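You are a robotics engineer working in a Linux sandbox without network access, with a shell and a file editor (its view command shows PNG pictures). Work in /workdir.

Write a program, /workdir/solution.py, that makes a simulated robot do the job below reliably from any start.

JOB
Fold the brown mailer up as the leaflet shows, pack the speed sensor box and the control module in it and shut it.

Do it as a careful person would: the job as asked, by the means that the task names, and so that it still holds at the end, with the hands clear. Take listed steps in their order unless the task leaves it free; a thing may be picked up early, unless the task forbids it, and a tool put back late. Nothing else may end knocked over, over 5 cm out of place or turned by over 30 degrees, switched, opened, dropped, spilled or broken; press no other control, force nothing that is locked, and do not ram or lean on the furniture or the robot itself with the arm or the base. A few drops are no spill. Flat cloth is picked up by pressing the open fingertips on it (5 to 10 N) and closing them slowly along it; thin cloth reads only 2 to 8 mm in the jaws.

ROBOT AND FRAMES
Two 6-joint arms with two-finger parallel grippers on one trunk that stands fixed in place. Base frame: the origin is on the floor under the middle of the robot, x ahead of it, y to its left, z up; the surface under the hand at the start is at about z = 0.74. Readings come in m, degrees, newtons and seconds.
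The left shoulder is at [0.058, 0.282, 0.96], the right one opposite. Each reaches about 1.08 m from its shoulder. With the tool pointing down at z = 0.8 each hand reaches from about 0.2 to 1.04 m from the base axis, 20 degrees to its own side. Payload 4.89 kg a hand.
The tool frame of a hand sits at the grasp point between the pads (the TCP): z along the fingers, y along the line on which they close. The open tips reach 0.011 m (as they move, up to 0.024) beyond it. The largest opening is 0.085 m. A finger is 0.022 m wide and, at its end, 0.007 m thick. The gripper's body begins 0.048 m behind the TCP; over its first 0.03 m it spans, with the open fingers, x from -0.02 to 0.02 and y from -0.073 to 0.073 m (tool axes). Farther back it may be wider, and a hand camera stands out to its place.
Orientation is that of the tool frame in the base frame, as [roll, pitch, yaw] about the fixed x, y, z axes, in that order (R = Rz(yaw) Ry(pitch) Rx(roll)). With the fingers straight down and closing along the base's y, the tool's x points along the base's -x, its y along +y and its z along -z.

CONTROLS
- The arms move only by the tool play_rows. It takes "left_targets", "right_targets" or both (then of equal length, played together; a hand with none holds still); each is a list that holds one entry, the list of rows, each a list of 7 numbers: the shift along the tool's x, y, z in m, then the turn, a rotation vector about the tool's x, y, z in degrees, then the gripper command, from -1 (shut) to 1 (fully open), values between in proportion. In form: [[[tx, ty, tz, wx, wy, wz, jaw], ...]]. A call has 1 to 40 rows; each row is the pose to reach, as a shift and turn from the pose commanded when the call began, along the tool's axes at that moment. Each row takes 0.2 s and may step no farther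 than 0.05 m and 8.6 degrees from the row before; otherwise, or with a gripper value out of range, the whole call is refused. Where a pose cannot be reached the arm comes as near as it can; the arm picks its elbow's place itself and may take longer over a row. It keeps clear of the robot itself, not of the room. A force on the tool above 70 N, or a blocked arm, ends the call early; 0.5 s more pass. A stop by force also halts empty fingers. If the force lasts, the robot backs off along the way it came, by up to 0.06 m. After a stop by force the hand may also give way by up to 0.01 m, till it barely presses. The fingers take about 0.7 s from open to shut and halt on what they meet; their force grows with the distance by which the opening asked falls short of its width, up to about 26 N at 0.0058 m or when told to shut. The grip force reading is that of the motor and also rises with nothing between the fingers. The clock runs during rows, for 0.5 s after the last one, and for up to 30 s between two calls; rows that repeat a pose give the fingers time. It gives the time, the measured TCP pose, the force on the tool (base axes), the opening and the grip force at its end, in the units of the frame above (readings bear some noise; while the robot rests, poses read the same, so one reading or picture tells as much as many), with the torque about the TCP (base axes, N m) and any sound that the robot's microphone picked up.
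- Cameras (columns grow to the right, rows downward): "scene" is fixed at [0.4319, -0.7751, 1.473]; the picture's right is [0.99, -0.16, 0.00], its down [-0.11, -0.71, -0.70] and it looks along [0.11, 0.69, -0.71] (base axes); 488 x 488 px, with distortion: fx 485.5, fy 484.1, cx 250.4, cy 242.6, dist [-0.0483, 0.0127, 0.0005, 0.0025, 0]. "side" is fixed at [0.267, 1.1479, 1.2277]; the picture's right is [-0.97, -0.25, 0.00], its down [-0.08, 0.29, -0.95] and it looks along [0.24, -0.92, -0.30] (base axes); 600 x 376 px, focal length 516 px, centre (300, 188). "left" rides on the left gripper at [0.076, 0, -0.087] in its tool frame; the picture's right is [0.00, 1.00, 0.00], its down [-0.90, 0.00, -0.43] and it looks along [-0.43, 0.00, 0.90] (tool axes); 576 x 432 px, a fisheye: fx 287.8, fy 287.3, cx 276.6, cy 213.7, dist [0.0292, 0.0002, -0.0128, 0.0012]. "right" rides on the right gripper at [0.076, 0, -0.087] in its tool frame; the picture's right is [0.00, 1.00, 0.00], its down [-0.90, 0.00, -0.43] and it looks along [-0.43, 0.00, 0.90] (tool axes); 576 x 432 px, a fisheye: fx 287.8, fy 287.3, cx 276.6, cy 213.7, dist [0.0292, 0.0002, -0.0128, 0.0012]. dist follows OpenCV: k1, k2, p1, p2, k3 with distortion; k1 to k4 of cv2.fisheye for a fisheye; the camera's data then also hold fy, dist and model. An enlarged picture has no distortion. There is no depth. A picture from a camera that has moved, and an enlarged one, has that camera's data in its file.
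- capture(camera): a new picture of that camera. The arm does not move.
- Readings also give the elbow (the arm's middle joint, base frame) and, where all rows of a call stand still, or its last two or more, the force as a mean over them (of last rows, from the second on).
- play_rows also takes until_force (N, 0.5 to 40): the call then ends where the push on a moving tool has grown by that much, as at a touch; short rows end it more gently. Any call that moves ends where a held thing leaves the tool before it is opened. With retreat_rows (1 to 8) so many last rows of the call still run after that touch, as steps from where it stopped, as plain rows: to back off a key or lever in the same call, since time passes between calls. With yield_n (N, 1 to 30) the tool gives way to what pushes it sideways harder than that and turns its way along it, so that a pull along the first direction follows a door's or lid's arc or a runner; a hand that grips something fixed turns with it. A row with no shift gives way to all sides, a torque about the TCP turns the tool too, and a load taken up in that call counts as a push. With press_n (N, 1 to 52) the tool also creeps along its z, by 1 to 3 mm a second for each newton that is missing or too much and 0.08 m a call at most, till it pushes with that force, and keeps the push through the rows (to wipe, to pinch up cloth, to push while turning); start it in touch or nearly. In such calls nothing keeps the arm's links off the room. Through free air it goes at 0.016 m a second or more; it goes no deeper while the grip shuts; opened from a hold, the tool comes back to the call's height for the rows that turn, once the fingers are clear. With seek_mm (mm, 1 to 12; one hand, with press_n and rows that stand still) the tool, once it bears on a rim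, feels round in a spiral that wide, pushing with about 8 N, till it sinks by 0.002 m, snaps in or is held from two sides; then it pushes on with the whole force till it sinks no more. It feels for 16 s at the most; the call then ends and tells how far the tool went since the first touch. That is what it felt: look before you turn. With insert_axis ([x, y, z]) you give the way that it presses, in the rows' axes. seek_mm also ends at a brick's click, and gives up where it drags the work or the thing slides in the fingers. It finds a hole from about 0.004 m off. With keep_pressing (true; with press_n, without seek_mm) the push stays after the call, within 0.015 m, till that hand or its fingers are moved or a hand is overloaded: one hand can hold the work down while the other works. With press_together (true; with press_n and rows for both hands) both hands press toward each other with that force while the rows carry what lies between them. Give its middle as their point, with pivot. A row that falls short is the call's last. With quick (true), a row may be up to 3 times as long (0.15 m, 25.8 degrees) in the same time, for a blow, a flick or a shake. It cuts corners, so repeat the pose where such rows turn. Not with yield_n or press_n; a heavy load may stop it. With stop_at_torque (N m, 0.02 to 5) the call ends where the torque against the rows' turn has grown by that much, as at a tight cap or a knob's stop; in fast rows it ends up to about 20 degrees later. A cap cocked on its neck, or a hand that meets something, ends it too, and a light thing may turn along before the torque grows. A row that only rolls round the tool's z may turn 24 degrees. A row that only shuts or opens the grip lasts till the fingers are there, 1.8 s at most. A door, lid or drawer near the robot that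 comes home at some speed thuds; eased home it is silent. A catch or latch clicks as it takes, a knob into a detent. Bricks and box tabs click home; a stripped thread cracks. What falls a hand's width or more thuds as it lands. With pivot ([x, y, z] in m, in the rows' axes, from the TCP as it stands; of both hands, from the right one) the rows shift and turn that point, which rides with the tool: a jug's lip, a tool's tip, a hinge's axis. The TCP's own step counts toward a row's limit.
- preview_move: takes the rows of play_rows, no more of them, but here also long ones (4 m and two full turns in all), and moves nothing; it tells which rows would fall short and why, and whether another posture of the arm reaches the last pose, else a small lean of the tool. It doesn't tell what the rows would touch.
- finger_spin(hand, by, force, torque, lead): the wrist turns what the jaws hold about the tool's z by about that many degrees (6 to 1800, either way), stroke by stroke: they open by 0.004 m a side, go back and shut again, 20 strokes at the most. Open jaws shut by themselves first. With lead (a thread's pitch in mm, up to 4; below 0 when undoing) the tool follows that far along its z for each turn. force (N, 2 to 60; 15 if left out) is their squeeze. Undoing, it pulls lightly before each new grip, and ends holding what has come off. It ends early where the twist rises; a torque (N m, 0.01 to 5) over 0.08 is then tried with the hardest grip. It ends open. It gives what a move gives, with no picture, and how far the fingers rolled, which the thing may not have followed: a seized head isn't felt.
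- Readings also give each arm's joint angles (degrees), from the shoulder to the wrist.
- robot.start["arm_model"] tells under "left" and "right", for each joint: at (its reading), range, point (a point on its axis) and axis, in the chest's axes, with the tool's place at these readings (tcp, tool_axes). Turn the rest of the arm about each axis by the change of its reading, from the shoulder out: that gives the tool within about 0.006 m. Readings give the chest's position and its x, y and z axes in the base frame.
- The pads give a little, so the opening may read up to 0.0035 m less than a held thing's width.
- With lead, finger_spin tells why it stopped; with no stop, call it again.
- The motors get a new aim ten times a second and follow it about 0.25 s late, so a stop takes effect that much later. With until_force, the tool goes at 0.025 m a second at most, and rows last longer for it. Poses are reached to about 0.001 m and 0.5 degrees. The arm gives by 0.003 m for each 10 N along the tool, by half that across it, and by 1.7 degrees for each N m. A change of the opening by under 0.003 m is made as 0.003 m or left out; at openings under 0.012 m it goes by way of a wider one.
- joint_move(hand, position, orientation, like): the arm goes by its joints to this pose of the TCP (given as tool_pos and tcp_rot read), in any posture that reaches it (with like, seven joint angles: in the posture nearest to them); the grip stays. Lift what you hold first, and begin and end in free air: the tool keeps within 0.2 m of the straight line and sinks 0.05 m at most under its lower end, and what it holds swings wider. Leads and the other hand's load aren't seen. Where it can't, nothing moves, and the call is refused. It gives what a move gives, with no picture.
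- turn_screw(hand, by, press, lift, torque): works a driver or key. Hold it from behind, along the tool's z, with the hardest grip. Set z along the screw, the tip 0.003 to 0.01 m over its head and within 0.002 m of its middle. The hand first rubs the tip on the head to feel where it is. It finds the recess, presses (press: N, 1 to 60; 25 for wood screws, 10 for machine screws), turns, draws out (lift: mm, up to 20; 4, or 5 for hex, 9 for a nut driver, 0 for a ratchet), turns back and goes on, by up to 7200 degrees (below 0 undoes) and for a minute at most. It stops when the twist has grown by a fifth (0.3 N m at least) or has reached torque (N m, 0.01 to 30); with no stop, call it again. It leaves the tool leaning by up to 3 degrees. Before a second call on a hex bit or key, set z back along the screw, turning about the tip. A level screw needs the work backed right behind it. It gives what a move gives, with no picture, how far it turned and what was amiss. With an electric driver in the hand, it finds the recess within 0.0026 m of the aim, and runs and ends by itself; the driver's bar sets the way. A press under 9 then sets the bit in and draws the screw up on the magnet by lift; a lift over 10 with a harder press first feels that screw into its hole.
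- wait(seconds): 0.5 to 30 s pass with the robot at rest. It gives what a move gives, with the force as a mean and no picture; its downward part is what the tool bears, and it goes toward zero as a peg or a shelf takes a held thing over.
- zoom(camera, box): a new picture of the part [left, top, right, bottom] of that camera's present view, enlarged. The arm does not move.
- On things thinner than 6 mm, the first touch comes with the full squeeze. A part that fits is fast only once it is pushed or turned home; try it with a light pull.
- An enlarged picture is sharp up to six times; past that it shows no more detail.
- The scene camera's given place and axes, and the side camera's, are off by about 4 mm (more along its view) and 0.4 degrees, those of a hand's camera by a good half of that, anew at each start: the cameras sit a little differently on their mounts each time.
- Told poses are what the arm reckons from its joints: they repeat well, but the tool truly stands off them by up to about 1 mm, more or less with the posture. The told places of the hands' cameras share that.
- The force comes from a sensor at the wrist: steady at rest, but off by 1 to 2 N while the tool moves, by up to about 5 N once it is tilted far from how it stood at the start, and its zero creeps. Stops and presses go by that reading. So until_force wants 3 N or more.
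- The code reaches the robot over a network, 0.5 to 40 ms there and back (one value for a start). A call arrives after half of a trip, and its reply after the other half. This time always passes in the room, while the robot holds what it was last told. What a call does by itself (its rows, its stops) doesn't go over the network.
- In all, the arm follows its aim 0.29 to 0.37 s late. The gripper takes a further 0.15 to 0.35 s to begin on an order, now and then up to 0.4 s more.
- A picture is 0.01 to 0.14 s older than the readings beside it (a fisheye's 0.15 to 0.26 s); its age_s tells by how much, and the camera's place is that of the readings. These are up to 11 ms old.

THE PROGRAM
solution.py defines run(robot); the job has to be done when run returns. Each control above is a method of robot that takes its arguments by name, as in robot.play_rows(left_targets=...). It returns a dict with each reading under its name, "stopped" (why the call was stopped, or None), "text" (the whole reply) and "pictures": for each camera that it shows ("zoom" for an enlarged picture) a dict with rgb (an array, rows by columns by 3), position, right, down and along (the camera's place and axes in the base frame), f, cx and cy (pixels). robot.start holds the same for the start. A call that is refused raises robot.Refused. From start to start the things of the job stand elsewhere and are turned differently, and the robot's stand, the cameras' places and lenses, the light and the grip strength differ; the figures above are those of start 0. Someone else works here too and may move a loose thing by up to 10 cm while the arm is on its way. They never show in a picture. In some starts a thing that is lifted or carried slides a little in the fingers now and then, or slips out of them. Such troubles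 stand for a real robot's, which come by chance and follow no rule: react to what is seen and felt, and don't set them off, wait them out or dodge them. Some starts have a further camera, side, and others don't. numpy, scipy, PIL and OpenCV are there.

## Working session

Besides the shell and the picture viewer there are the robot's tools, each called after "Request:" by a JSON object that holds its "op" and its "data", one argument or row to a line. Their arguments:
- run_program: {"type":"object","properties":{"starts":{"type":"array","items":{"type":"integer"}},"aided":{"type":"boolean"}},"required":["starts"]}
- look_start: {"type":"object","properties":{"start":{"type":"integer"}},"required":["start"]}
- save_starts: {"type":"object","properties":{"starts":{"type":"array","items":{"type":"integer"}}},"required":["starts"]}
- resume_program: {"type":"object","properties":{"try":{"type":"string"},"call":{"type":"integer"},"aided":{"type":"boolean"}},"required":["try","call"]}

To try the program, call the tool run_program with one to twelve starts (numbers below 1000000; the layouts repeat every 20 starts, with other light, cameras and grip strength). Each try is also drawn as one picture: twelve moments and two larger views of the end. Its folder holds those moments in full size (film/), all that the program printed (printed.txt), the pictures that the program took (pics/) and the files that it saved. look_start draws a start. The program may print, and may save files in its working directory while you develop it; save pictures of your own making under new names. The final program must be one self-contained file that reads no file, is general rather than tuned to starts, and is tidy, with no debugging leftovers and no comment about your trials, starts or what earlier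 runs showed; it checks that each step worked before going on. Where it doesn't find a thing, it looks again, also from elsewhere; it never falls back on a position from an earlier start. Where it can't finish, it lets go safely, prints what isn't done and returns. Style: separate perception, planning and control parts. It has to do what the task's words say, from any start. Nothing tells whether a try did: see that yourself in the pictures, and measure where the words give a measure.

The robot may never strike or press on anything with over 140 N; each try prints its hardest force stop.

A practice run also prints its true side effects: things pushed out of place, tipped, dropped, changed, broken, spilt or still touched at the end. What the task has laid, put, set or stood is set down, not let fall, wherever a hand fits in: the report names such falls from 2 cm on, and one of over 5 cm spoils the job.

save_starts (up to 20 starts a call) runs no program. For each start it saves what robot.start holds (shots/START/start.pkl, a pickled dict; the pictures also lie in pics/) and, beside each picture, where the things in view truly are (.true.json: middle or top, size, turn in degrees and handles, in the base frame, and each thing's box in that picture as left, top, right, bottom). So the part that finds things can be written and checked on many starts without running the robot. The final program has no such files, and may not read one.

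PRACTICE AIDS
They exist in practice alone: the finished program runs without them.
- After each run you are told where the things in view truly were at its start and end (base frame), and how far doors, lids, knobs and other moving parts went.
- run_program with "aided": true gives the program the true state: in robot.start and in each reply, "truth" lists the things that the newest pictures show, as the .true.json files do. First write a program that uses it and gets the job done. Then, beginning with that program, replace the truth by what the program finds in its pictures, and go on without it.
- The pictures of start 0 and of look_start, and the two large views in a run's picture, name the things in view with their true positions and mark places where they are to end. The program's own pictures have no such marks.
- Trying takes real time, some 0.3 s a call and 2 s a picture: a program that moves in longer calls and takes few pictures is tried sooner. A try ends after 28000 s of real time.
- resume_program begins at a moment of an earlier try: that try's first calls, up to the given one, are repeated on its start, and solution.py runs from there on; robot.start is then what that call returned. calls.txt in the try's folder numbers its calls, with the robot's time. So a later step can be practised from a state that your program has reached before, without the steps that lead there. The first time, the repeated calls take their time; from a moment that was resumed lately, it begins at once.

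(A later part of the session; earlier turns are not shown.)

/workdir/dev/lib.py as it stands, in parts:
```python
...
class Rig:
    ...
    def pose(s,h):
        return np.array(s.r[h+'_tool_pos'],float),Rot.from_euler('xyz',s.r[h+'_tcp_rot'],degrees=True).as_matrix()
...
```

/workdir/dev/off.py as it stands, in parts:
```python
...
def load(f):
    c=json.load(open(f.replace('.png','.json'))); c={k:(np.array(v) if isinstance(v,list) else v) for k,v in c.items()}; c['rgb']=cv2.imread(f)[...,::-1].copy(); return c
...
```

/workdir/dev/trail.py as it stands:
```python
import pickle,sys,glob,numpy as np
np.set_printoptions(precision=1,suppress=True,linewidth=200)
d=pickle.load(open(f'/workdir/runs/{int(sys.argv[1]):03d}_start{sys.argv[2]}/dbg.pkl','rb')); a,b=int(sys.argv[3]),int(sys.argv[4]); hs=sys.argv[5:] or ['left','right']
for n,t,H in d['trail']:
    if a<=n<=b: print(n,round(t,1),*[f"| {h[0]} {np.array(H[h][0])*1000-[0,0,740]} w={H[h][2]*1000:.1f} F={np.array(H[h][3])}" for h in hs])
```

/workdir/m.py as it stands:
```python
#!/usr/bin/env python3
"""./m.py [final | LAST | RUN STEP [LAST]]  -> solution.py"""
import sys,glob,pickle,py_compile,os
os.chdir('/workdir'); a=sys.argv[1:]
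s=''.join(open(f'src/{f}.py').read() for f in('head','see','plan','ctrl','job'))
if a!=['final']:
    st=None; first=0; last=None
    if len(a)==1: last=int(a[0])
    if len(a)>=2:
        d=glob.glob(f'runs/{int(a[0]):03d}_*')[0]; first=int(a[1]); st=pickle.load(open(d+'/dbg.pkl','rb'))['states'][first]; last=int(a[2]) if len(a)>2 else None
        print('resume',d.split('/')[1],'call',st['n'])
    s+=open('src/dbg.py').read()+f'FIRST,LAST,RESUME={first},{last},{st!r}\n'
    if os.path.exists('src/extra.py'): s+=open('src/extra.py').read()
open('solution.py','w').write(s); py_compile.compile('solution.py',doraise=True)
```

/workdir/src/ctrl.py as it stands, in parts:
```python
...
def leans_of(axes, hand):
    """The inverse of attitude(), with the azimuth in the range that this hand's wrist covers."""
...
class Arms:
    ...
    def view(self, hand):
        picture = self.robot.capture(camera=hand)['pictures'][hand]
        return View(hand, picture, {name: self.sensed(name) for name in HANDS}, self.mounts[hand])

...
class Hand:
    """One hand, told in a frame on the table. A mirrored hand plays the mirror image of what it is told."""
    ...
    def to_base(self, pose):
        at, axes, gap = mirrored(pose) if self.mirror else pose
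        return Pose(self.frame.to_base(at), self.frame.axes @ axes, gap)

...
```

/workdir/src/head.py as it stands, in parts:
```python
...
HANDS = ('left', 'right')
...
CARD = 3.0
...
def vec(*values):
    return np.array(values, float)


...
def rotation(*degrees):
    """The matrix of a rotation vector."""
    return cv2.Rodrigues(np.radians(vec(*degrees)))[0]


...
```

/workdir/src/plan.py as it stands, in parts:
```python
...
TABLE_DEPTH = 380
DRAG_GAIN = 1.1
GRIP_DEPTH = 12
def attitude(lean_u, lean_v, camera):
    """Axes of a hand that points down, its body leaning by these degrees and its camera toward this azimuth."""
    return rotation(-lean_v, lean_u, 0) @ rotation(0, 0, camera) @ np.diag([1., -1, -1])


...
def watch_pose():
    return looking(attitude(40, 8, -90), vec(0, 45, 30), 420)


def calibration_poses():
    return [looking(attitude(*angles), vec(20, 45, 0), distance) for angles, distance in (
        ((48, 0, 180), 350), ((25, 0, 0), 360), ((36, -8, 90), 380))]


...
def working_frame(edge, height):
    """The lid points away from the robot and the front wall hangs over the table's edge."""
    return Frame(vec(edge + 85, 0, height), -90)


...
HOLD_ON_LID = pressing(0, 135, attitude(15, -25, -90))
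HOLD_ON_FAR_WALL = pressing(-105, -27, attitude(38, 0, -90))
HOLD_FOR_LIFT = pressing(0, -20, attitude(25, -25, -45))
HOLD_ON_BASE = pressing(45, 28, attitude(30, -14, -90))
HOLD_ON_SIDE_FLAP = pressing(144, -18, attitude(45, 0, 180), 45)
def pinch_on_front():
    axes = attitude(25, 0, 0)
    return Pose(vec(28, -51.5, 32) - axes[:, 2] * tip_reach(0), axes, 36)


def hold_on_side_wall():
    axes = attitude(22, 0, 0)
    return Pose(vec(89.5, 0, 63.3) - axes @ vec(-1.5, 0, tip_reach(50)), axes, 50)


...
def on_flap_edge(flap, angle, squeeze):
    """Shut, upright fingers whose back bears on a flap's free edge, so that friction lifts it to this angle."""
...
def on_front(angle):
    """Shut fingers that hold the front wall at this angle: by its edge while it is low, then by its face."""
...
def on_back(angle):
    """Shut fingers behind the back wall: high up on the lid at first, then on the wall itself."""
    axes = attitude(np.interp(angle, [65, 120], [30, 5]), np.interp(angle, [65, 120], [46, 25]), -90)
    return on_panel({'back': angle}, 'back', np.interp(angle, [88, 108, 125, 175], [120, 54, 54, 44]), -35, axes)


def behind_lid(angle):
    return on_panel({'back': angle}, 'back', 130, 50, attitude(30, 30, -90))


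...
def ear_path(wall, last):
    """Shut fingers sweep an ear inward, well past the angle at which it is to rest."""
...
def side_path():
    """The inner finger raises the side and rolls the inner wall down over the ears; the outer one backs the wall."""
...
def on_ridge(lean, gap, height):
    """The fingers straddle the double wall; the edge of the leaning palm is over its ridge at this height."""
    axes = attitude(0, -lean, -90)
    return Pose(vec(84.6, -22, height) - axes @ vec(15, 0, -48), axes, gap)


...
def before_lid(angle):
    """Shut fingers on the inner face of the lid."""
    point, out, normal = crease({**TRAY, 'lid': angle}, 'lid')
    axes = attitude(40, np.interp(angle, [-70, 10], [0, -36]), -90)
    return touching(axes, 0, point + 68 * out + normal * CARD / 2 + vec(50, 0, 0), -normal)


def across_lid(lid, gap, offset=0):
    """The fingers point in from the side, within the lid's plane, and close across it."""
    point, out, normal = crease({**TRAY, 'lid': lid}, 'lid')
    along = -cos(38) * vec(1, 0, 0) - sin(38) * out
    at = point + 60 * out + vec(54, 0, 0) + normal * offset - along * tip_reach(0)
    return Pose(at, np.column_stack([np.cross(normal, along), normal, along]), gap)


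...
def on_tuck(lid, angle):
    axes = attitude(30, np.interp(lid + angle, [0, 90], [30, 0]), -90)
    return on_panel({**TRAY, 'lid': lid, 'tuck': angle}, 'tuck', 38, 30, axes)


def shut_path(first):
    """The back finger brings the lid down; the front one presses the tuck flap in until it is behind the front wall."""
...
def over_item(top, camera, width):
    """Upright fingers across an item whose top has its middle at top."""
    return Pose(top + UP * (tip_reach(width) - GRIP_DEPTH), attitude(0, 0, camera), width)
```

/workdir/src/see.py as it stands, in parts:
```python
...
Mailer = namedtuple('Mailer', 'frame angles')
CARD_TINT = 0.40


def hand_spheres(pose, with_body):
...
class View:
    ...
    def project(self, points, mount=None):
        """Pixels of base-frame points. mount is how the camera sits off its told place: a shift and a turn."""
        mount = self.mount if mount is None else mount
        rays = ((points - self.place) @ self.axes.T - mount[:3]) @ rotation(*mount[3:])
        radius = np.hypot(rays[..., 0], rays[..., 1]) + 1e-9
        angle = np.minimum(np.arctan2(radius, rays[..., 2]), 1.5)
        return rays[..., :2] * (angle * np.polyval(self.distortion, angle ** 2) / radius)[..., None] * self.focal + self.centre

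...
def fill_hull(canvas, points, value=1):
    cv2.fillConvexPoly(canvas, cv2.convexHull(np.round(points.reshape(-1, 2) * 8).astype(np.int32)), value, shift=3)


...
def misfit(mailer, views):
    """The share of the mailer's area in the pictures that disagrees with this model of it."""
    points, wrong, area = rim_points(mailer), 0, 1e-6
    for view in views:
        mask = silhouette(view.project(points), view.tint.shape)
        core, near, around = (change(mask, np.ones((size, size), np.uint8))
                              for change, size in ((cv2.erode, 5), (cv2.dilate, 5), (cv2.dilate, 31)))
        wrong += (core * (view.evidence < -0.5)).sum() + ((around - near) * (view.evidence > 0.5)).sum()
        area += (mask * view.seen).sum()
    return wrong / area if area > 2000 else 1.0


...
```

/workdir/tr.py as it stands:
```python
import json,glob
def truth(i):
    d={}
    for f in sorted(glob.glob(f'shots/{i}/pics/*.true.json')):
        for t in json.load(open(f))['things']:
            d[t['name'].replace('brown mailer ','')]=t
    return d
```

```bash
cd /workdir && python3 dev/trail.py 37 1 84 100; tail -30 runs/037_start1/printed.txt; tail -22 runs/037_start1/calls.txt | cut -c1-200; cat dev/chk.py
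```

```text
84 130.2 | l [541.2 103.   61.9] w=0.0 F=[ 1.3  0.  -0.2] | r [ 527.3 -102.9   61.3] w=0.0 F=[ 0.8 -0.3 -0.4]
85 133.0 | l [598.4 209.5 277.8] w=84.8 F=[ 2.  -0.5  0.6] | r [ 598.7 -210.4  276.7] w=85.3 F=[0.5 0.9 0. ]
88 137.4 | l [538.9 230.7 154.3] w=84.8 F=[ 2.1 -0.5  1.3] | r [ 539.4 -230.9  153.8] w=85.3 F=[ 0.4 -0.6  0.2]
91 144.2 | l [539.  110.3 256. ] w=84.8 F=[ 1.1 -0.6  0.5] | r [ 539.  -110.5  254.9] w=85.3 F=[0.8 0.2 0.6]
94 147.7 | l [483.6 179.7 270.7] w=84.8 F=[ 1.4 -0.5  0.2] | r [ 483.2 -179.7  269.7] w=85.3 F=[1.2 0.  0. ]
95 153.8 | l [598.3 209.9 276.3] w=84.8 F=[ 1.7 -0.5  0.4] | r [ 598.5 -210.2  277.4] w=85.3 F=[-0.1  0.5  0.4]
98 158.2 | l [538.9 230.9 153.2] w=84.8 F=[ 2.1 -0.9  0.8] | r [ 539.  -231.9  154.2] w=85.3 F=[ 0.1 -0.3  0.8]
  [6] edge 409.0 at [-65.8 100.9] 159.4 mis 0.002 err [-0.7  2.3] 0.2
0 find the mailer and th t=5 F=1
  [35] look at [24.1 61.5] 89.1 mis 0.004 err [-3.5 -1.5] 0.1
  [53] look at [33.5 16.4] 29.5 mis 0.003 err [-1.8 -4.2] 0.3
  [69] look at [11.   8.6] 7.4 mis 0.002 err [ 0.1 -3.7] -0.1
  [87] look at [3.  1.2] 1.1 mis 0.003 err [ 1.6 -3.5] 0.1
1 lay the blank straight t=133 F=14
Trouble while trying to measure the cameras against the blank: the move was stopped: the left hand fell short.
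  [97] look at [2.7 1.2] 1.0 mis 0.003 err [ 1.3 -3.5] 0.1
Trouble while trying to measure the cameras against the blank: the move was stopped: the left hand fell short.
  [107] look at [2.9 1.3] 1.0 mis 0.003 err [ 1.5 -3.4] 0.1
Trouble while trying to measure the cameras against the blank: the move was stopped: the left hand fell short.
2 measure the cameras ag t=189 F=3
Not done: measure the cameras against the blank; raise the tuck flap off the table; raise the right inner wall off the table; raise the left inner wall off the table; raise the lid off the table; fold the front wall up; fold the back wall up; fold the right ears in; fold the left ears in; stand the back wall upright; roll the left side wall and lock its tab; roll the right side wall and lock its tab; bend the lid back; pack the speed sensor box; pack the control module; fold the wings and the tuck flap; shut the lid.
93 144.2 s capture
94 147.7 s play_rows
95 153.8 s play_rows
96 153.8 s capture
97 153.8 s capture
98 158.2 s play_rows
99 158.2 s capture
100 158.2 s capture
101 164.9 s play_rows
102 164.9 s capture
103 164.9 s capture
104 168.4 s play_rows
105 174.5 s play_rows
106 174.5 s capture
107 174.5 s capture
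108 178.9 s play_rows
109 178.9 s capture
110 178.9 s capture
111 185.6 s play_rows
112 185.6 s capture
113 185.7 s capture
114 189.2 s play_rows
"""offline clearance checker; all in mm, blank frame"""
import sys; sys.path.insert(0,'/workdir/dev')
from lib import *
exec(open('/workdir/dev/geo.py').read())
import pickle, functools
from scipy.spatial import cKDTree
def boxpts(c,h,R=np.eye(3),st=3.):
    ax=[np.linspace(-a,a,max(2,int(2*a/st)+2)) for a in h]; G=np.stack(np.meshgrid(*ax,indexing='ij'),-1).reshape(-1,3)
    G=G[(np.abs(np.abs(G)-np.array(h))<1e-6).any(1)]; return G@R.T+c
def link(a,b,hx,hw):
    d=A(0,b[0]-a[0],b[1]-a[1]); L=np.linalg.norm(d); d/=L
    return boxpts(A(0,(a[0]+b[0])/2,(a[1]+b[1])/2),(hx,hw,L/2+hw*.7),np.column_stack([A(1,0,0),np.cross(d,A(1,0,0)),d]))
@functools.lru_cache(None)
def hand(g):
    e=tip_reach(g); h=g/2; P={}
    pad=boxpts(A(0,h+3.5,e-18.75),(11,3.5,18.75),st=2); q=np.stack([np.abs(pad[:,0])-6.5,pad[:,2]-(e-4.5)],1); pad=pad[~((q>0).all(1)&(np.linalg.norm(q,axis=1)>4.5))]
    pb=(np.interp(g,[0,46,85],[56.5,64,66]),np.interp(g,[0,46,85],[-63,-74,-88]))
    f={'pad':pad,'fback':boxpts(A(0,h+9.75,e-22),(7,2.75,15),st=2),'knuckle':np.vstack([link((h+7,e-43),(h+25.5,e-48.5),14.5,6)]),
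       'coupler':np.vstack([link((h+25.5,e-48.5),pb,16,6.5),link(pb,(30,-82),6,6)]),'link':link((h+7,e-45),(12.7,-76),18,6)}
    for k,v in f.items(): P[k+'+']=v; P[k+'-']=v*A(1,-1,1)
    P['palm']=np.vstack([boxpts(A(0,0,-58),(15,24,10)),boxpts(A(0,0,-86),(15,42,18))])
    P['body']=np.array([(39*cs(a),39*sn(a),z) for a in range(0,360,6) for z in range(-200,-102,4)]+[(r*cs(a),r*sn(a),-103) for a in range(0,360,10) for r in(20,28,34)])
    P['cam']=np.vstack([boxpts(A(82,0,-99),(13.5,13,13.5),Ry(-25)),boxpts(A(56,0,-114),(20,5,4),Ry(-27))])
    P['block']=boxpts(A(-42,0,-102),(12,20,19))
    names=np.concatenate([[k]*len(v) for k,v in P.items()]); return np.vstack(list(P.values())),names
AM=pickle.load(open('/workdir/shots/0/start.pkl','rb'))['arm_model']; J=[0,1,3,4,5,6]
def fk(h,q):
    m=AM[h]; R=np.eye(3); t=A(0,0,.96); pts=[];axs=[];Ts=[]
    for j,a in zip(J,q):
        p=np.array(m['point'][j]); ax=np.array(m['axis'][j]); pts.append(R@p+t); axs.append(R@ax)
        Q=Rax(ax,a-m['at'][j]); t=t+R@(p-Q@p); R=R@Q
    return R@np.array(m['tcp'])+t,R@np.array(m['tool_axes']).T,np.array(pts),np.array(axs)
def ik(h,p,R,q):
    q=np.array(q,float)
    for i in range(100):
        c,Q,P,X=fk(h,q); e=np.r_[p-c,Rot.from_matrix(R@Q.T).as_rotvec()*.3]
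        if np.linalg.norm(e)<1e-4: break
        Jm=np.vstack([np.cross(X,c-P).T,X.T*.3]); d=np.linalg.solve(Jm.T@Jm+1e-4*np.eye(6),Jm.T@e); q+=np.degrees(d)*min(1,.2/np.abs(d).max())
    return q,np.linalg.norm(e)
def q0(h): return np.array(AM[h]['at'])[J]
def caps(h,q):
    c,Q,P,X=fk(h,q); w=c-.242*Q[:,2]; ax=X[1]*(1 if h=='left' else -1); ax=unit(P[0]-P[1])
    return {'upper':(P[1],P[2]-ax*.131,.058),'elbow':(P[2]-ax*.15,P[2]+ax*.02,.06),'fore':(P[2],P[3],.045),'w1':(P[3]+ax*.02,P[4],.045),
            'w2':(P[4]+unit(P[4]-w)*.02,w,.042),'w3':(w-Q[:,2]*.02,w+Q[:,2]*.06,.042)}
def segpts(a,b,n=12): return a+(b-a)*np.linspace(0,1,n)[:,None]
def polysd(poly,P):
    a=np.array(poly,float); b=np.roll(a,-1,0); d=b-a; r=P[:,None]-a; t=np.clip((r*d).sum(-1)/(d*d).sum(-1),0,1); dist=np.linalg.norm(r-t[...,None]*d,axis=-1).min(1)
    c=((a[:,1]>P[:,None,1])!=(b[:,1]>P[:,None,1]))&(P[:,None,0]<a[:,0]+(P[:,None,1]-a[:,1])*d[:,0]/np.where(d[:,1]==0,1e-9,d[:,1]))
    return np.where(c.sum(1)%2==1,-dist,dist)
def check(steps,x0=.40,edge=None,y0=0,lim=6,yaw=-90,leaf=.45,tag=''):
    """steps: list of (left pose|None, right pose|None, angles); pose=(p mm,R,gap) in blank frame"""
    edge=x0-.085 if edge is None else edge
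    M=Frame([x0,y0,.74],yaw); Q={h:q0(h) for h in AM}; worst={}; jr={h:[] for h in AM}
    def rec(k,d,i):
        if k not in worst or d<worst[k][0]: worst[k]=(d,i)
    for i,(l,r,ang) in enumerate(steps):
        F=fold(ang); C={};W={}
        for h,s in(('left',l),('right',r)):
            if s is None: continue
            p,R,g=s; pts,nm=hand(int(round(g))); X=pts@R.T+p; W[h]=(X,nm)
            Q[h],e=ik(h,M(*(p*MM)),M.R@R,Q[h]); jr[h].append(Q[h].copy())
            if e>1e-3: rec(h+' IK',-e*1000,i)
            C[h]=caps(h,Q[h]); B=X*MM@M.R.T+M.o
            on=B[:,0]>edge
            if on.any(): k=np.where(on,X[:,2],1e9).argmin(); rec(f'{h[0]}.{nm[k]}|table',X[k,2],i)
            d=np.hypot(np.maximum(B[:,0]-.17,0),np.maximum(B[:,2]-.8,0))*1000; k=d.argmin(); rec(f'{h[0]}.{nm[k]}|beam',d[k]-20,i)
            ld=lambda B:np.where(B[:,2]<1.02,((edge+leaf-B[:,0])*.808+(B[:,2]-.74)*.589)*1000,1e3)
            d=ld(B); k=d.argmin(); rec(f'{h[0]}.{nm[k]}|leaflet',d[k]-10,i)
            for n,(a,b,rad) in C[h].items():
                S=segpts(a,b); rec(f'{h[0]}.{n}|table',(S[:,2].min()-.74-rad)*1000-10,i); rec(f'{h[0]}.{n}|leaflet',ld(S).min()-rad*1000-10,i)
                if n!='upper': rec(f'{h[0]}.{n}|beam',(np.hypot(np.maximum(S[:,0]-.17,0),np.maximum(S[:,2]-.8,0)).min()-rad)*1000-20,i)
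            for n,(T,t) in F.items():
                L=(X-t)@T; near=np.abs(L[:,2])<lim+2
                if near.any():
                    sd=polysd(PANELS[n][3],L[near,:2]); dz=np.abs(L[near,2])-1.5
                    d=np.where((sd<0)&(dz<0),np.maximum(sd,dz),np.hypot(np.maximum(sd,0),np.maximum(dz,0)))
                    for part in set(nm[near][d<lim]): rec(f'{h[0]}.{part}|{n}',d[nm[near]==part].min(),i)
                for m,(a,b,rad) in C[h].items():
                    L=((segpts(a,b)-M.o)@M.R/MM-t)@T; rec(f'{h[0]}.{m}|{n}',np.hypot(np.maximum(polysd(PANELS[n][3],L[:,:2]),0),L[:,2]).min()-rad*1000,i)
        if len(W)==2:
            d,k=cKDTree(W['left'][0]).query(W['right'][0],distance_upper_bound=40); j=d.argmin()
            if d[j]<40: rec(f"l.{W['left'][1][k[j]]}|r.{W['right'][1][j]}",d[j]-20,i)
            for n,(a,b,ra) in C['left'].items():
                for m,(c,d,rb) in C['right'].items(): rec(f'l.{n}|r.{m}',(np.linalg.norm(segpts(a,b)[:,None]-segpts(c,d),axis=-1).min()-ra-rb)*1000-25,i)
            for h,o in(('left','right'),('right','left')):
                B=W[o][0][::7]*MM@M.R.T+M.o
                for n,(a,b,ra) in C[h].items(): rec(f'{h[0]}.{n}|{o[0]}.hand',(np.linalg.norm(segpts(a,b)[:,None]-B,axis=-1).min()-ra)*1000-25,i)
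    print(tag,'x0',x0,' '.join(f'{k}:{d:.0f}@{i}' for k,(d,i) in sorted(worst.items()) if d<lim))
    for h in AM:
        if jr[h]:
            a=np.array(jr[h]); rg=np.array(AM[h]['range'])[J]; bad=(a.min(0)<rg[:,0]+6)|(a.max(0)>rg[:,1]-6)
            if bad.any() or np.abs(a[:,4]).min()<15 or np.abs(np.diff(a,axis=0)).max(initial=0)>40: print('   joints',h,a.min(0).round(),a.max(0).round())
def draw(steps,out,views=((1,2,0),(0,2,1),(0,1,2))):
    rows=[]
    for l,r,ang in steps:
        ims=[]
        for a,b,c in views:
            im=np.full((340,500,3),255,np.uint8); pr=lambda X:np.c_[250+X[:,a]-(50 if a==1 else 0),(320 if b==2 else 220)-X[:,b]].astype(np.int32)
            for s,col in((l,(200,80,0)),(r,(0,0,200))):
                if s is None: continue
                X=pr(hand(int(round(s[2])))[0]@s[1].T+s[0]); X=X[(X[:,0]>=0)&(X[:,0]<500)&(X[:,1]>=0)&(X[:,1]<340)]; im[X[:,1],X[:,0]]=col
            for n,(T,t) in fold(ang).items(): cv2.polylines(im,[pr(np.c_[np.array(PANELS[n][3]),np.zeros(len(PANELS[n][3]))]@T.T+t)],True,(0,130,0),1)
            ims.append(im)
        rows.append(np.hstack(ims))
    cv2.imwrite(out,np.vstack(rows))
def clear(pose,ang,skip=(),F=None,sub=5):
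    """least clearance (mm) of a hand to panels and table; skip = set of (part prefix, panel)"""
    p,R,g=pose; pts,nm=hand(int(round(g))); pts=pts[::sub]; nm=nm[::sub]; X=pts@R.T+p; best=(99,'')
    tipmask=np.char.startswith(nm,'pad')|np.char.startswith(nm,'fback')
    z=X[~tipmask,2].min()
    if z<best[0]: best=(z,'table')
    for n,(T,t) in (F or fold(ang)).items():
        L=(X-t)@T; near=np.abs(L[:,2])<min(best[0],25)+2
        if n in skip: near&=~tipmask
        if near.any():
            sd=polysd(PANELS[n][3],L[near,:2]); dz=np.abs(L[near,2])-1.5
            d=np.where((sd<0)&(dz<0),sd,np.hypot(np.maximum(sd,0),np.maximum(dz,0))); k=d.argmin()
            if d[k]<best[0]: best=(d[k],nm[near][k]+'|'+n)
    return best
```

```bash
cd /workdir && cat dev/t3.py | head -40; python3 - <<'E'
import sys,pickle,numpy as np
exec(''.join(open(f'src/{f}.py').read() for f in('head','see','plan','ctrl','job')))
np.set_printoptions(precision=1,suppress=True,linewidth=200)
st=working_frame(409,740)
for p in calibration_poses()+[watch_pose()]:
    q=Hand(None,'right',st,False).to_base(p); print(q.at-[0,0,740],leans_of(q.axes,'right'))
d=pickle.load(open('runs/037_start1/dbg.pkl','rb'))
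for n,t,H in d['trail']:
    if 85<=n<=95:
        print(n,[leans_of(Rotation.from_euler('xyz',H[h][1],degrees=True).as_matrix(),h) for h in HANDS])
E
grep -n NOTE runs/037_start1/printed.txt | tail
```

```text
from chk import *
import importlib.util
sp=importlib.util.spec_from_file_location('S','/workdir/solution.py'); S=importlib.util.module_from_spec(sp); sp.loader.exec_module(S)
for edge,x,y,yaw in((265,400,29,143),(265,375,-100,90),(460,712,92,36),(460,712,-130,-170),(309,479,-133,-9)):
    G=S.working_frame(edge,740); f=S.Frame([x,y,740],yaw)
    for k in range(3):
        P,f=S.drag_paths(S.blank_route(f,G,edge),edge)
        loc=lambda p:(G.from_base(p.at+[0,0,740]),G.axes.T@p.axes,0)
        print(edge,f.origin.round(),round(f.yaw),P['left'][0].at.round(),P['left'][-1].at.round())
        check([(loc(a),loc(b),{n:170 for n in('front','back','Router','Louter')}) for a,b in zip(P['left'],P['right'])],G.origin[0]/1000,lim=25,leaf=.42) if k<2 else 0
        if abs(f.yaw+90)<1: break
[ 539.  -231.2  153.4] [  0. -48.  90.]
[ 539.  -110.4  255.2] [  0. -25. 270.]
[ 478.4 -188.5  228.4] [ -8. -36. 360.]
[ 598.5 -209.9  276.8] [  8. -40. 180.]
85 [array([  7.7,  40.1, 180. ]), array([  8. , -39.9, 180. ])]
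88 [array([  0.1,  48. , 270. ]), array([ -0. , -47.9,  90.3])]
91 [array([-0. , 24.9, 90.1]), array([ -0. , -24.9, 270. ])]
94 [array([-7.8, 34.6,  7.7]), array([ -7.8, -34.9, 352.4])]
95 [array([  8.2,  40.3, 179.6]), array([  8. , -39.9, 180.3])]
```

```bash
cd /workdir && cat > dev/kin.py <<'E'
import sys,pickle,numpy as np
S={}
exec(''.join(open(f'/workdir/src/{f}.py').read() for f in('head','see','plan','ctrl','job')),globals())
np.set_printoptions(precision=1,suppress=True,linewidth=200)
AM=pickle.load(open('/workdir/shots/0/start.pkl','rb'))['arm_model']; J=[0,1,3,4,5,6]
def fk(h,q):
    m=AM[h]; R=np.eye(3); t=vec(0,0,.96); pts=[];axs=[]
    for j,a in zip(J,q):
        p=np.array(m['point'][j]); ax=np.array(m['axis'][j]); pts.append(R@p+t); axs.append(R@ax)
        Q=rotation(*ax*(a-m['at'][j])); t=t+R@(p-Q@p); R=R@Q
    return R@np.array(m['tcp'])+t,R@np.array(m['tool_axes']).T,np.array(pts),np.array(axs)
def ik(h,p,R,q):
    q=np.array(q,float)
    for i in range(100):
        c,Q,P,X=fk(h,q); e=np.r_[p-c,Rotation.from_matrix(R@Q.T).as_rotvec()*.3]
        if np.linalg.norm(e)<1e-4: break
        Jm=np.vstack([np.cross(X,c-P).T,X.T*.3]); d=np.linalg.solve(Jm.T@Jm+1e-4*np.eye(6),Jm.T@e); q+=np.degrees(d)*min(1,.2/np.abs(d).max())
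    return q,np.linalg.norm(e)
def joints(h,pose):
    """joints reached by the program's own way of turning from the start pose"""
    q=np.array(AM[h]['at'])[J]; c,Q,_,_=fk(h,q); a=np.r_[c*1000,leans_of(Q,h)]; b=np.r_[pose.at,leans_of(pose.axes,h)]
    for r in np.linspace(a,b,12): q,e=ik(h,r[:3]/1000,attitude(*r[3:]),q)
    return q,e*1000
E
python3 - <<'E'
exec(open('/workdir/dev/kin.py').read())
print(AM['right']['range'])
for edge in (260,409,460):
  st=working_frame(edge,740)
  P=dict(cal0=calibration_poses()[0],cal1=calibration_poses()[1],cal2=calibration_poses()[2],watch=watch_pose(),lid=HOLD_ON_LID,far=HOLD_ON_FAR_WALL,lift=HOLD_FOR_LIFT,base=HOLD_ON_BASE,flap=HOLD_ON_SIDE_FLAP,pinch=pinch_on_front(),side=hold_on_side_wall(),
    tuck=on_flap_edge('tuck',0,0),inner=on_flap_edge('inner',0,0),f0=on_front(0),f160=on_front(160),b50=on_back(45),b160=on_back(160),e0=ear_path('back',165)[0][1],e1=ear_path('back',165)[-1][1],bl=behind_lid(70),
    s0=side_path()[0],ridge=on_ridge(38,0,40),bf=before_lid(10),bf2=before_lid(-86),ac=across_lid(-41,44),ot=on_tuck(-41,5),ot2=on_tuck(-41,122),sh=shut_path(-58)[0],sh2=shut_path(-58)[-1],item=over_item(vec(0,0,30),0,40))
  for k,p in P.items():
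    q,e=joints('right',Hand(None,'right',st,False).to_base(p))
    if abs(q[5])>150 or e>1 or abs(q[4])<25 or q[2]<30: print(edge,k,q,round(e,1))
E
```

```text
[[-170.0, 170.0], [-95.0, 112.0], [0.0, 0.0], [2.0, 164.0], [-66.0, 273.0], [-170.0, 170.0], [-175.0, 175.0]]
260 cal2 [ -11.1  -35.7  147.4  112.7   53.1 -190.8] 0.0
409 cal2 [  -6.6   -6.   131.6  130.    53.3 -185.2] 0.0
460 cal2 [  -5.9    1.4  124.8  131.2   53.4 -184.2] 0.0
460 f160 [  30.7   33.8  118.9  174.5  102.5 -151.7] 0.1
460 b50 [13.7 72.8 24.4 53.  53.3 -1.6] 0.0
```

```bash
cd /workdir && sed -i 's/((36, -8, 90), 380)/((36, -8, 55), 380)/; s/^DRAG_GAIN = 1.1/DRAG_GAIN = 1.25/' src/plan.py && python3 - <<'E'
s=open('m.py').read()
s=s.replace("d=glob.glob(f'runs/{int(a[0]):03d}_*')[0]","r,_,n=a[0].partition('_'); d=glob.glob(f'runs/{int(r):03d}_start{n or \"*\"}')[0]")
open('m.py','w').write(s)
E
./m.py 37_1 2
```

```text
resume 037_start1 call 87
```

Request:
{"op": "resume_program", "data": {
  "try": "037_start1",
  "call": 87,
  "aided": true
}}

```text
start 1: the program ran to its end; ended at 637 s after 245 calls; force stops 0; side effects: none; picture: runs/038_start1/film.png
truly, at the start (base frame, m): brown mailer middle [0.597, 0.066, 0.741], turned 69.0 degrees; speed sensor box middle [0.629, 0.432, 0.749], turned 139.0 degrees; brown mailer inside top [0.594, 0.067, 0.743], turned 69.0 degrees; control module middle [0.696, -0.218, 0.749], turned -72.0 degrees; brown mailer left inner wall middle [0.532, -0.106, 0.741], turned to -0.0 degrees (shut 90.0, open 0.0); brown mailer left wall top middle [0.543, -0.076, 0.741], turned to -0.0 degrees (shut 90.0, open 0.0); brown mailer left outer wall middle [0.555, -0.045, 0.741], turned to -0.0 degrees (shut 90.0, open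 0.0); brown mailer left front ear middle [0.634, -0.063, 0.741], turned to -0.0 degrees (shut 90.0, open 0.0); brown mailer left back ear middle [0.484, -0.006, 0.741], turned to 0.0 degrees (shut 90.0, open 0.0); brown mailer right inner wall middle [0.663, 0.238, 0.741], turned to -0.0 degrees (shut 90.0, open 0.0); brown mailer left lid wing middle [0.411, 0.031, 0.741], turned to 0.0 degrees (shut 90.0, open 0.0); brown mailer front wall middle [0.673, 0.037, 0.741], turned to 0.0 degrees (shut 90.0, open 0.0); brown mailer right wall top middle [0.651, 0.208, 0.741], turned to -0.0 degrees (shut 90.0, open 0.0); brown mailer back wall middle [0.521, 0.095, 0.741], turned to -0.0 degrees (shut 90.0, open 0.0); brown mailer right outer wall middle [0.639, 0.177, 0.741], turned to -0.0 degrees (shut 90.0, open 0.0); brown mailer right back ear middle [0.561, 0.195, 0.741], turned to 0.0 degrees (shut 90.0, open 0.0)
truly, at the end (base frame, m): brown mailer middle [0.496, -0.003, 0.741], turned -89.0 degrees; speed sensor box middle [0.49, -0.005, 0.752], turned 91.0 degrees; brown mailer inside top [0.5, -0.003, 0.743], turned -89.0 degrees; control module middle [0.553, -0.397, 0.749], turned -72.0 degrees; brown mailer right lid wing middle [0.583, -0.1, 0.839], turned to 0.1 degrees (shut 90.0, open 0.0); brown mailer left lid wing middle [0.579, 0.097, 0.839], turned to 0.4 degrees (shut 90.0, open 0.0); brown mailer tuck flap middle [0.616, -0.001, 0.903], turned to 34.5 degrees (shut 90.0, open 0.0); brown mailer right wall top middle [0.498, -0.088, 0.802], turned to 87.3 degrees (shut 90.0, open 0.0); brown mailer left wall top middle [0.494, 0.082, 0.802], turned to 83.4 degrees (shut 90.0, open 0.0); brown mailer lid middle [0.581, -0.001, 0.839], turned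 to -39.9 degrees (shut 90.0, open 0.0); brown mailer right back ear middle [0.527, -0.088, 0.77], turned to 89.4 degrees (shut 90.0, open 0.0); brown mailer left back ear middle [0.523, 0.083, 0.77], turned to 89.4 degrees (shut 90.0, open 0.0); brown mailer right outer wall middle [0.498, -0.092, 0.772], turned to 89.5 degrees (shut 90.0, open 0.0); brown mailer right inner wall middle [0.498, -0.085, 0.773], turned to 92.0 degrees (shut 90.0, open 0.0); brown mailer left outer wall middle [0.494, 0.085, 0.772], turned to 89.6 degrees (shut 90.0, open 0.0); brown mailer left inner wall middle [0.494, 0.078, 0.773], turned to 95.8 degrees (shut 90.0, open 0.0)
truly, parts that move: brown mailer left inner wall turns from 90 (shut) to 0 (open) degrees: -0 at the start, -0.1 to 136.7 on the way, 95.8 at the end; brown mailer left wall top turns from 90 (shut) to 0 (open) degrees: -0 at the start, -0 to 84.8 on the way, 83.4 at the end; brown mailer left outer wall turns from 90 (shut) to 0 (open) degrees: -0 at the start, -0.1 to 90.4 on the way, 89.6 at the end; brown mailer left front ear turns from 90 (shut) to 0 (open) degrees: -0 at the start, -63.1 to 158.4 on the way, 89.4 at the end; brown mailer left back ear turns from 90 (shut) to 0 (open) degrees: 0 at the start, -49.2 to 156.7 on the way, 89.4 at the end; brown mailer right inner wall turns from 90 (shut) to 0 (open) degrees: -0 at the start, -0 to 137.8 on the way, 92 at the end; brown mailer left lid wing turns from 90 (shut) to 0 (open) degrees: 0 at the start, 0 to 0.4 on the way, 0.4 at the end; brown mailer front wall turns from 90 (shut) to 0 (open) degrees: 0 at the start, 0 to 156.7 on the way, 89.9 at the end
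se the right inner  t=213 F=27
  [153] look at [2.9 5.2] 1.1 mis 0.002 err [ 1.2 -0.8] -0.2 Linner=23/25
5 raise the left inner w t=241 F=28
  [170] look at [2.2 5.2] 2.1 mis 0.002 err [ 1.2 -0.9] 0.1 back=49 lid=2/1 tuck=36/35
6 raise the lid off the  t=281 F=33
  bent 160.5
  [189] look at [2.9 8.8] 4.4 mis 0.002 err [ 0.8 -0.3] 0.5 front=85 Lfe=-31 Rfe=-31/-30
7 fold the front wall up t=328 F=46
  bent 160.0
   [204] NOTE stopped in row 4 (left hand): the held thing left the tool; the commanded pose is now the measured one
  [209] look at [4.9 1.7] 1.9 mis 0.005 err [ 1.3 -0.3] -0.0 front=79 back=82 lid=12/-0 tuck=27/35 Lbe=-19/-27 Rbe=-20/-27
8 fold the back wall up t=371 F=45
  [226] look at [3.1 0.7] 1.9 mis 0.003 err [ 1.  -0.3] -0.0 front=87 back=70 lid=12/-0! tuck=27/35! Lbe=-19/-26! Rfe=84/80 Rbe=91/80
9 fold the right ears in t=419 F=3
  [243] look at [3.9 0.4] 2.1 mis 0.002 err [ 1.4 -0.6] 0.2 front=87 back=69 lid=12/-0! tuck=27/35! Lfe=84 Lbe=91/81 Rbe=91/79!
10 fold the left ears in t=467 F=4
  [255] look at [4.1 0.4] 2.2 mis 0.002 err [ 1.  -0.6] 0.2 back=87 lid=6/1 tuck=27/35! Lbe=91/81! Rbe=91/79!
11 stand the back wall up t=491 F=4
   [265] NOTE stopped in row 4 (left hand): the held thing left the tool; the commanded pose is now the measured one
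   [268] NOTE heard: click
  [276] look at [4.  2.4] 1.6 mis 0.004 err [1.1 1.3] -1.0 back=87 tuck=27/35! Louter=91/90 Ltop=90/84 Linner=90/96 Rbe=91/79!
12 roll the left side wal t=533 F=30
   [288] NOTE heard: click
  [296] look at [4.  1.9] 1.4 mis 0.010 err [1.  0.5] -0.2 back=87 tuck=27/35! Ltop=90/83! Linner=90/96! Router=90/90 Rtop=90/87 Rinner=90/92
13 roll the right side wa t=576 F=31
  [309] look at [3.9 1.4] 1.2 mis 0.007 err [ 0.9 -0.6] -0.1 lid=-37/-40 tuck=35/34 Ltop=90/83! Linner=90/96!
14 bend the lid back t=604 F=4
  [326] look at [3.9 1.4] 1.2 mis 0.101 err [ 0.9 -0.6] -0.1 Ltop=90/83! Linner=90/96!
Trouble while trying to pack the speed sensor box: the mailer does not look as it should.
  [329] look at [3.9 1.4] 1.2 mis 0.101 err [ 0.9 -0.6] -0.1 Ltop=90/83! Linner=90/96!
Trouble while trying to pack the speed sensor box: the mailer does not look as it should.
  [332] look at [3.9 1.4] 1.2 mis 0.101 err [ 0.9 -0.6] -0.1 Ltop=90/83! Linner=90/96!
Trouble while trying to pack the speed sensor box: the mailer does not look as it should.
15 pack the speed sensor  t=638 F=3
Not done: pack the speed sensor box; pack the control module; fold the wings and the tuck flap; shut the lid.
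```

View /workdir/runs/038_start1/film.png

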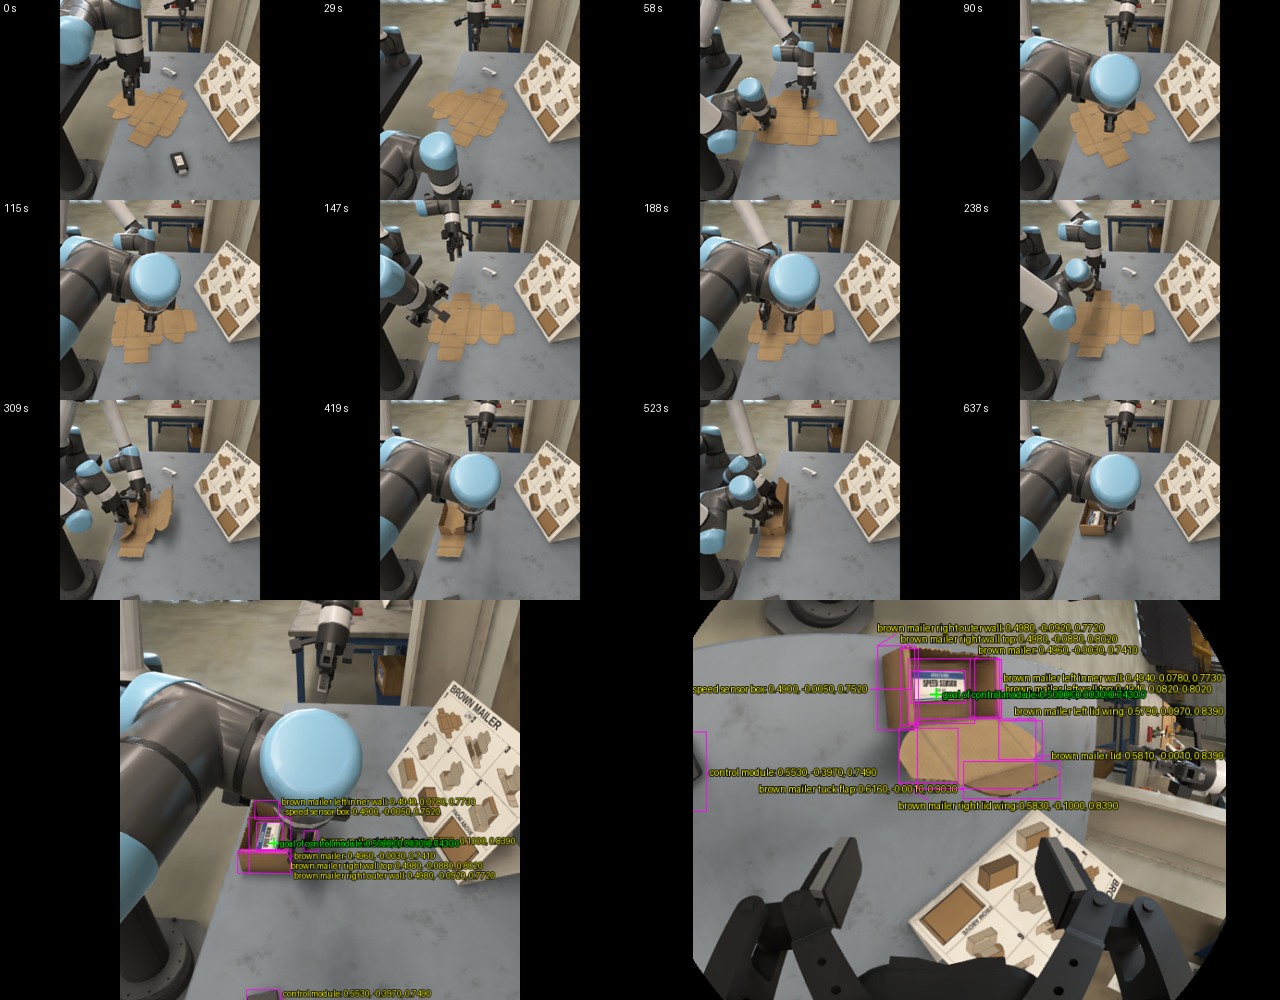

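```bash
cd /workdir && head -12 runs/038_start1/printed.txt; ls runs/038_start1/pics | tail -40 | tr '\n' ' '; cat dev/offv.py; cat mont.py
```

```text
  [101] cal [-1.2 -0.2  2.2 -3.1 -1.4  1.6] [ 0.4  0.1  0.6 -2.   0.7 -0.4] at [2.6 4. ] 1.1 mis 0.002 err [ 1.2 -0.7] 0.1
2 measure the cameras ag t=152 F=2
  [119] look at [2.6 4. ] 1.1 mis 0.002 err [ 1.3 -0.9] -0.2 tuck=25
3 raise the tuck flap of t=184 F=30
  [136] look at [2.5 4.5] 1.0 mis 0.002 err [ 1.1 -0.9] 0.0 Rinner=21/22
4 raise the right inner  t=213 F=27
  [153] look at [2.9 5.2] 1.1 mis 0.002 err [ 1.2 -0.8] -0.2 Linner=23/25
5 raise the left inner w t=241 F=28
  [170] look at [2.2 5.2] 2.1 mis 0.002 err [ 1.2 -0.9] 0.1 back=49 lid=2/1 tuck=36/35
6 raise the lid off the  t=281 F=33
  bent 160.5
  [189] look at [2.9 8.8] 4.4 mis 0.002 err [ 0.8 -0.3] 0.5 front=85 Lfe=-31 Rfe=-31/-30
295_left.json 295_left.png 296_right.json 296_right.png 299_left.json 299_left.png 318_left.json 318_left.png 319_right.json 319_right.png 321_right.json 321_right.png 339_left.json 339_left.png 340_right.json 340_right.png 342_right.json 342_right.png 353_left.json 353_left.png 354_right.json 354_right.png 356_left.json 356_left.png 362_right.json 362_right.png 369_left.json 369_left.png 371_left.json 371_left.png 372_right.json 372_right.png 374_left.json 374_left.png 375_right.json 375_right.png 377_left.json 377_left.png 378_right.json 378_right.png import sys,json,pickle,os,time; os.chdir('/workdir'); sys.path.insert(0,'/workdir')
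for f in('head','see'): exec(open(f'src/{f}.py').read())
from tr import truth
from mont import mont
np.set_printoptions(precision=2,suppress=True,linewidth=170)
def rpose(r,h): return Pose(1000*vec(*r[h+'_tool_pos']),Rotation.from_euler('xyz',r[h+'_tcp_rot'],degrees=True).as_matrix(),1000*r[h+'_gripper_width'])
def overlay(view,m,box=None,k=2):
    im=np.clip(view.colour*150,0,255).astype(np.uint8)[...,::-1]; im=(im*(0.5+0.5*view.seen[...,None])).astype(np.uint8); im=cv2.resize(im,None,fx=k,fy=k,interpolation=cv2.INTER_CUBIC)
    P=rim_points(m); px=view.project(P)
    for p in np.split(px.mean(1),RIM_ENDS): cv2.polylines(im,[np.round(((p+.5)*k-.5)*8).astype(np.int32)],True,(0,255,0),1,cv2.LINE_AA,3)
    for t in outline_edges(view,P,3)[3]: cv2.circle(im,tuple(np.round((t+.5)*k-.5).astype(int)),1,(0,0,255),-1)
    return im
import sys,cv2,numpy as np
def mont(files,out,cols=3,w=None):
    ims=[cv2.imread(f) if isinstance(f,str) else f for f in files]
    if w: ims=[cv2.resize(i,(w,int(i.shape[0]*w/i.shape[1])),interpolation=cv2.INTER_AREA if w<i.shape[1] else cv2.INTER_CUBIC) for i in ims]
    H=max(i.shape[0] for i in ims);W=max(i.shape[1] for i in ims)
    rows=(len(ims)+cols-1)//cols
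    M=np.zeros((rows*H,cols*W,3),np.uint8)
    for k,i in enumerate(ims):
        M[k//cols*H:k//cols*H+i.shape[0],k%cols*W:k%cols*W+i.shape[1]]=i
        if isinstance(files[k],str): cv2.putText(M,files[k].split('/')[-1][:-4],(k%cols*W+3,k//cols*H+14),0,0.5,(0,255,255),1)
    cv2.imwrite(out,M)
if __name__=='__main__':
    mont(sys.argv[4:],sys.argv[1],int(sys.argv[2]),int(sys.argv[3]) or None)
```

```bash
cd /workdir && python3 - <<'E'
s=open('src/see.py').read()
s=s.replace("""CARD_TINT = 0.40
""","""CARD_TINT = 0.40
CONTENTS = np.array([(u, v, z) for u in (-60, 60) for v in (-38, 32) for z in (CARD, 42)])
""")
s=s.replace("""        wrong += (core * (view.evidence < -0.5)).sum()""","""        fill_hull(core, view.project(mailer.frame.to_base(CONTENTS)), 0)
        wrong += (core * (view.evidence < -0.5)).sum()""")
open('src/see.py','w').write(s)
E
./m.py 38_1 15
```

```text
resume 038_start1 call 309
```

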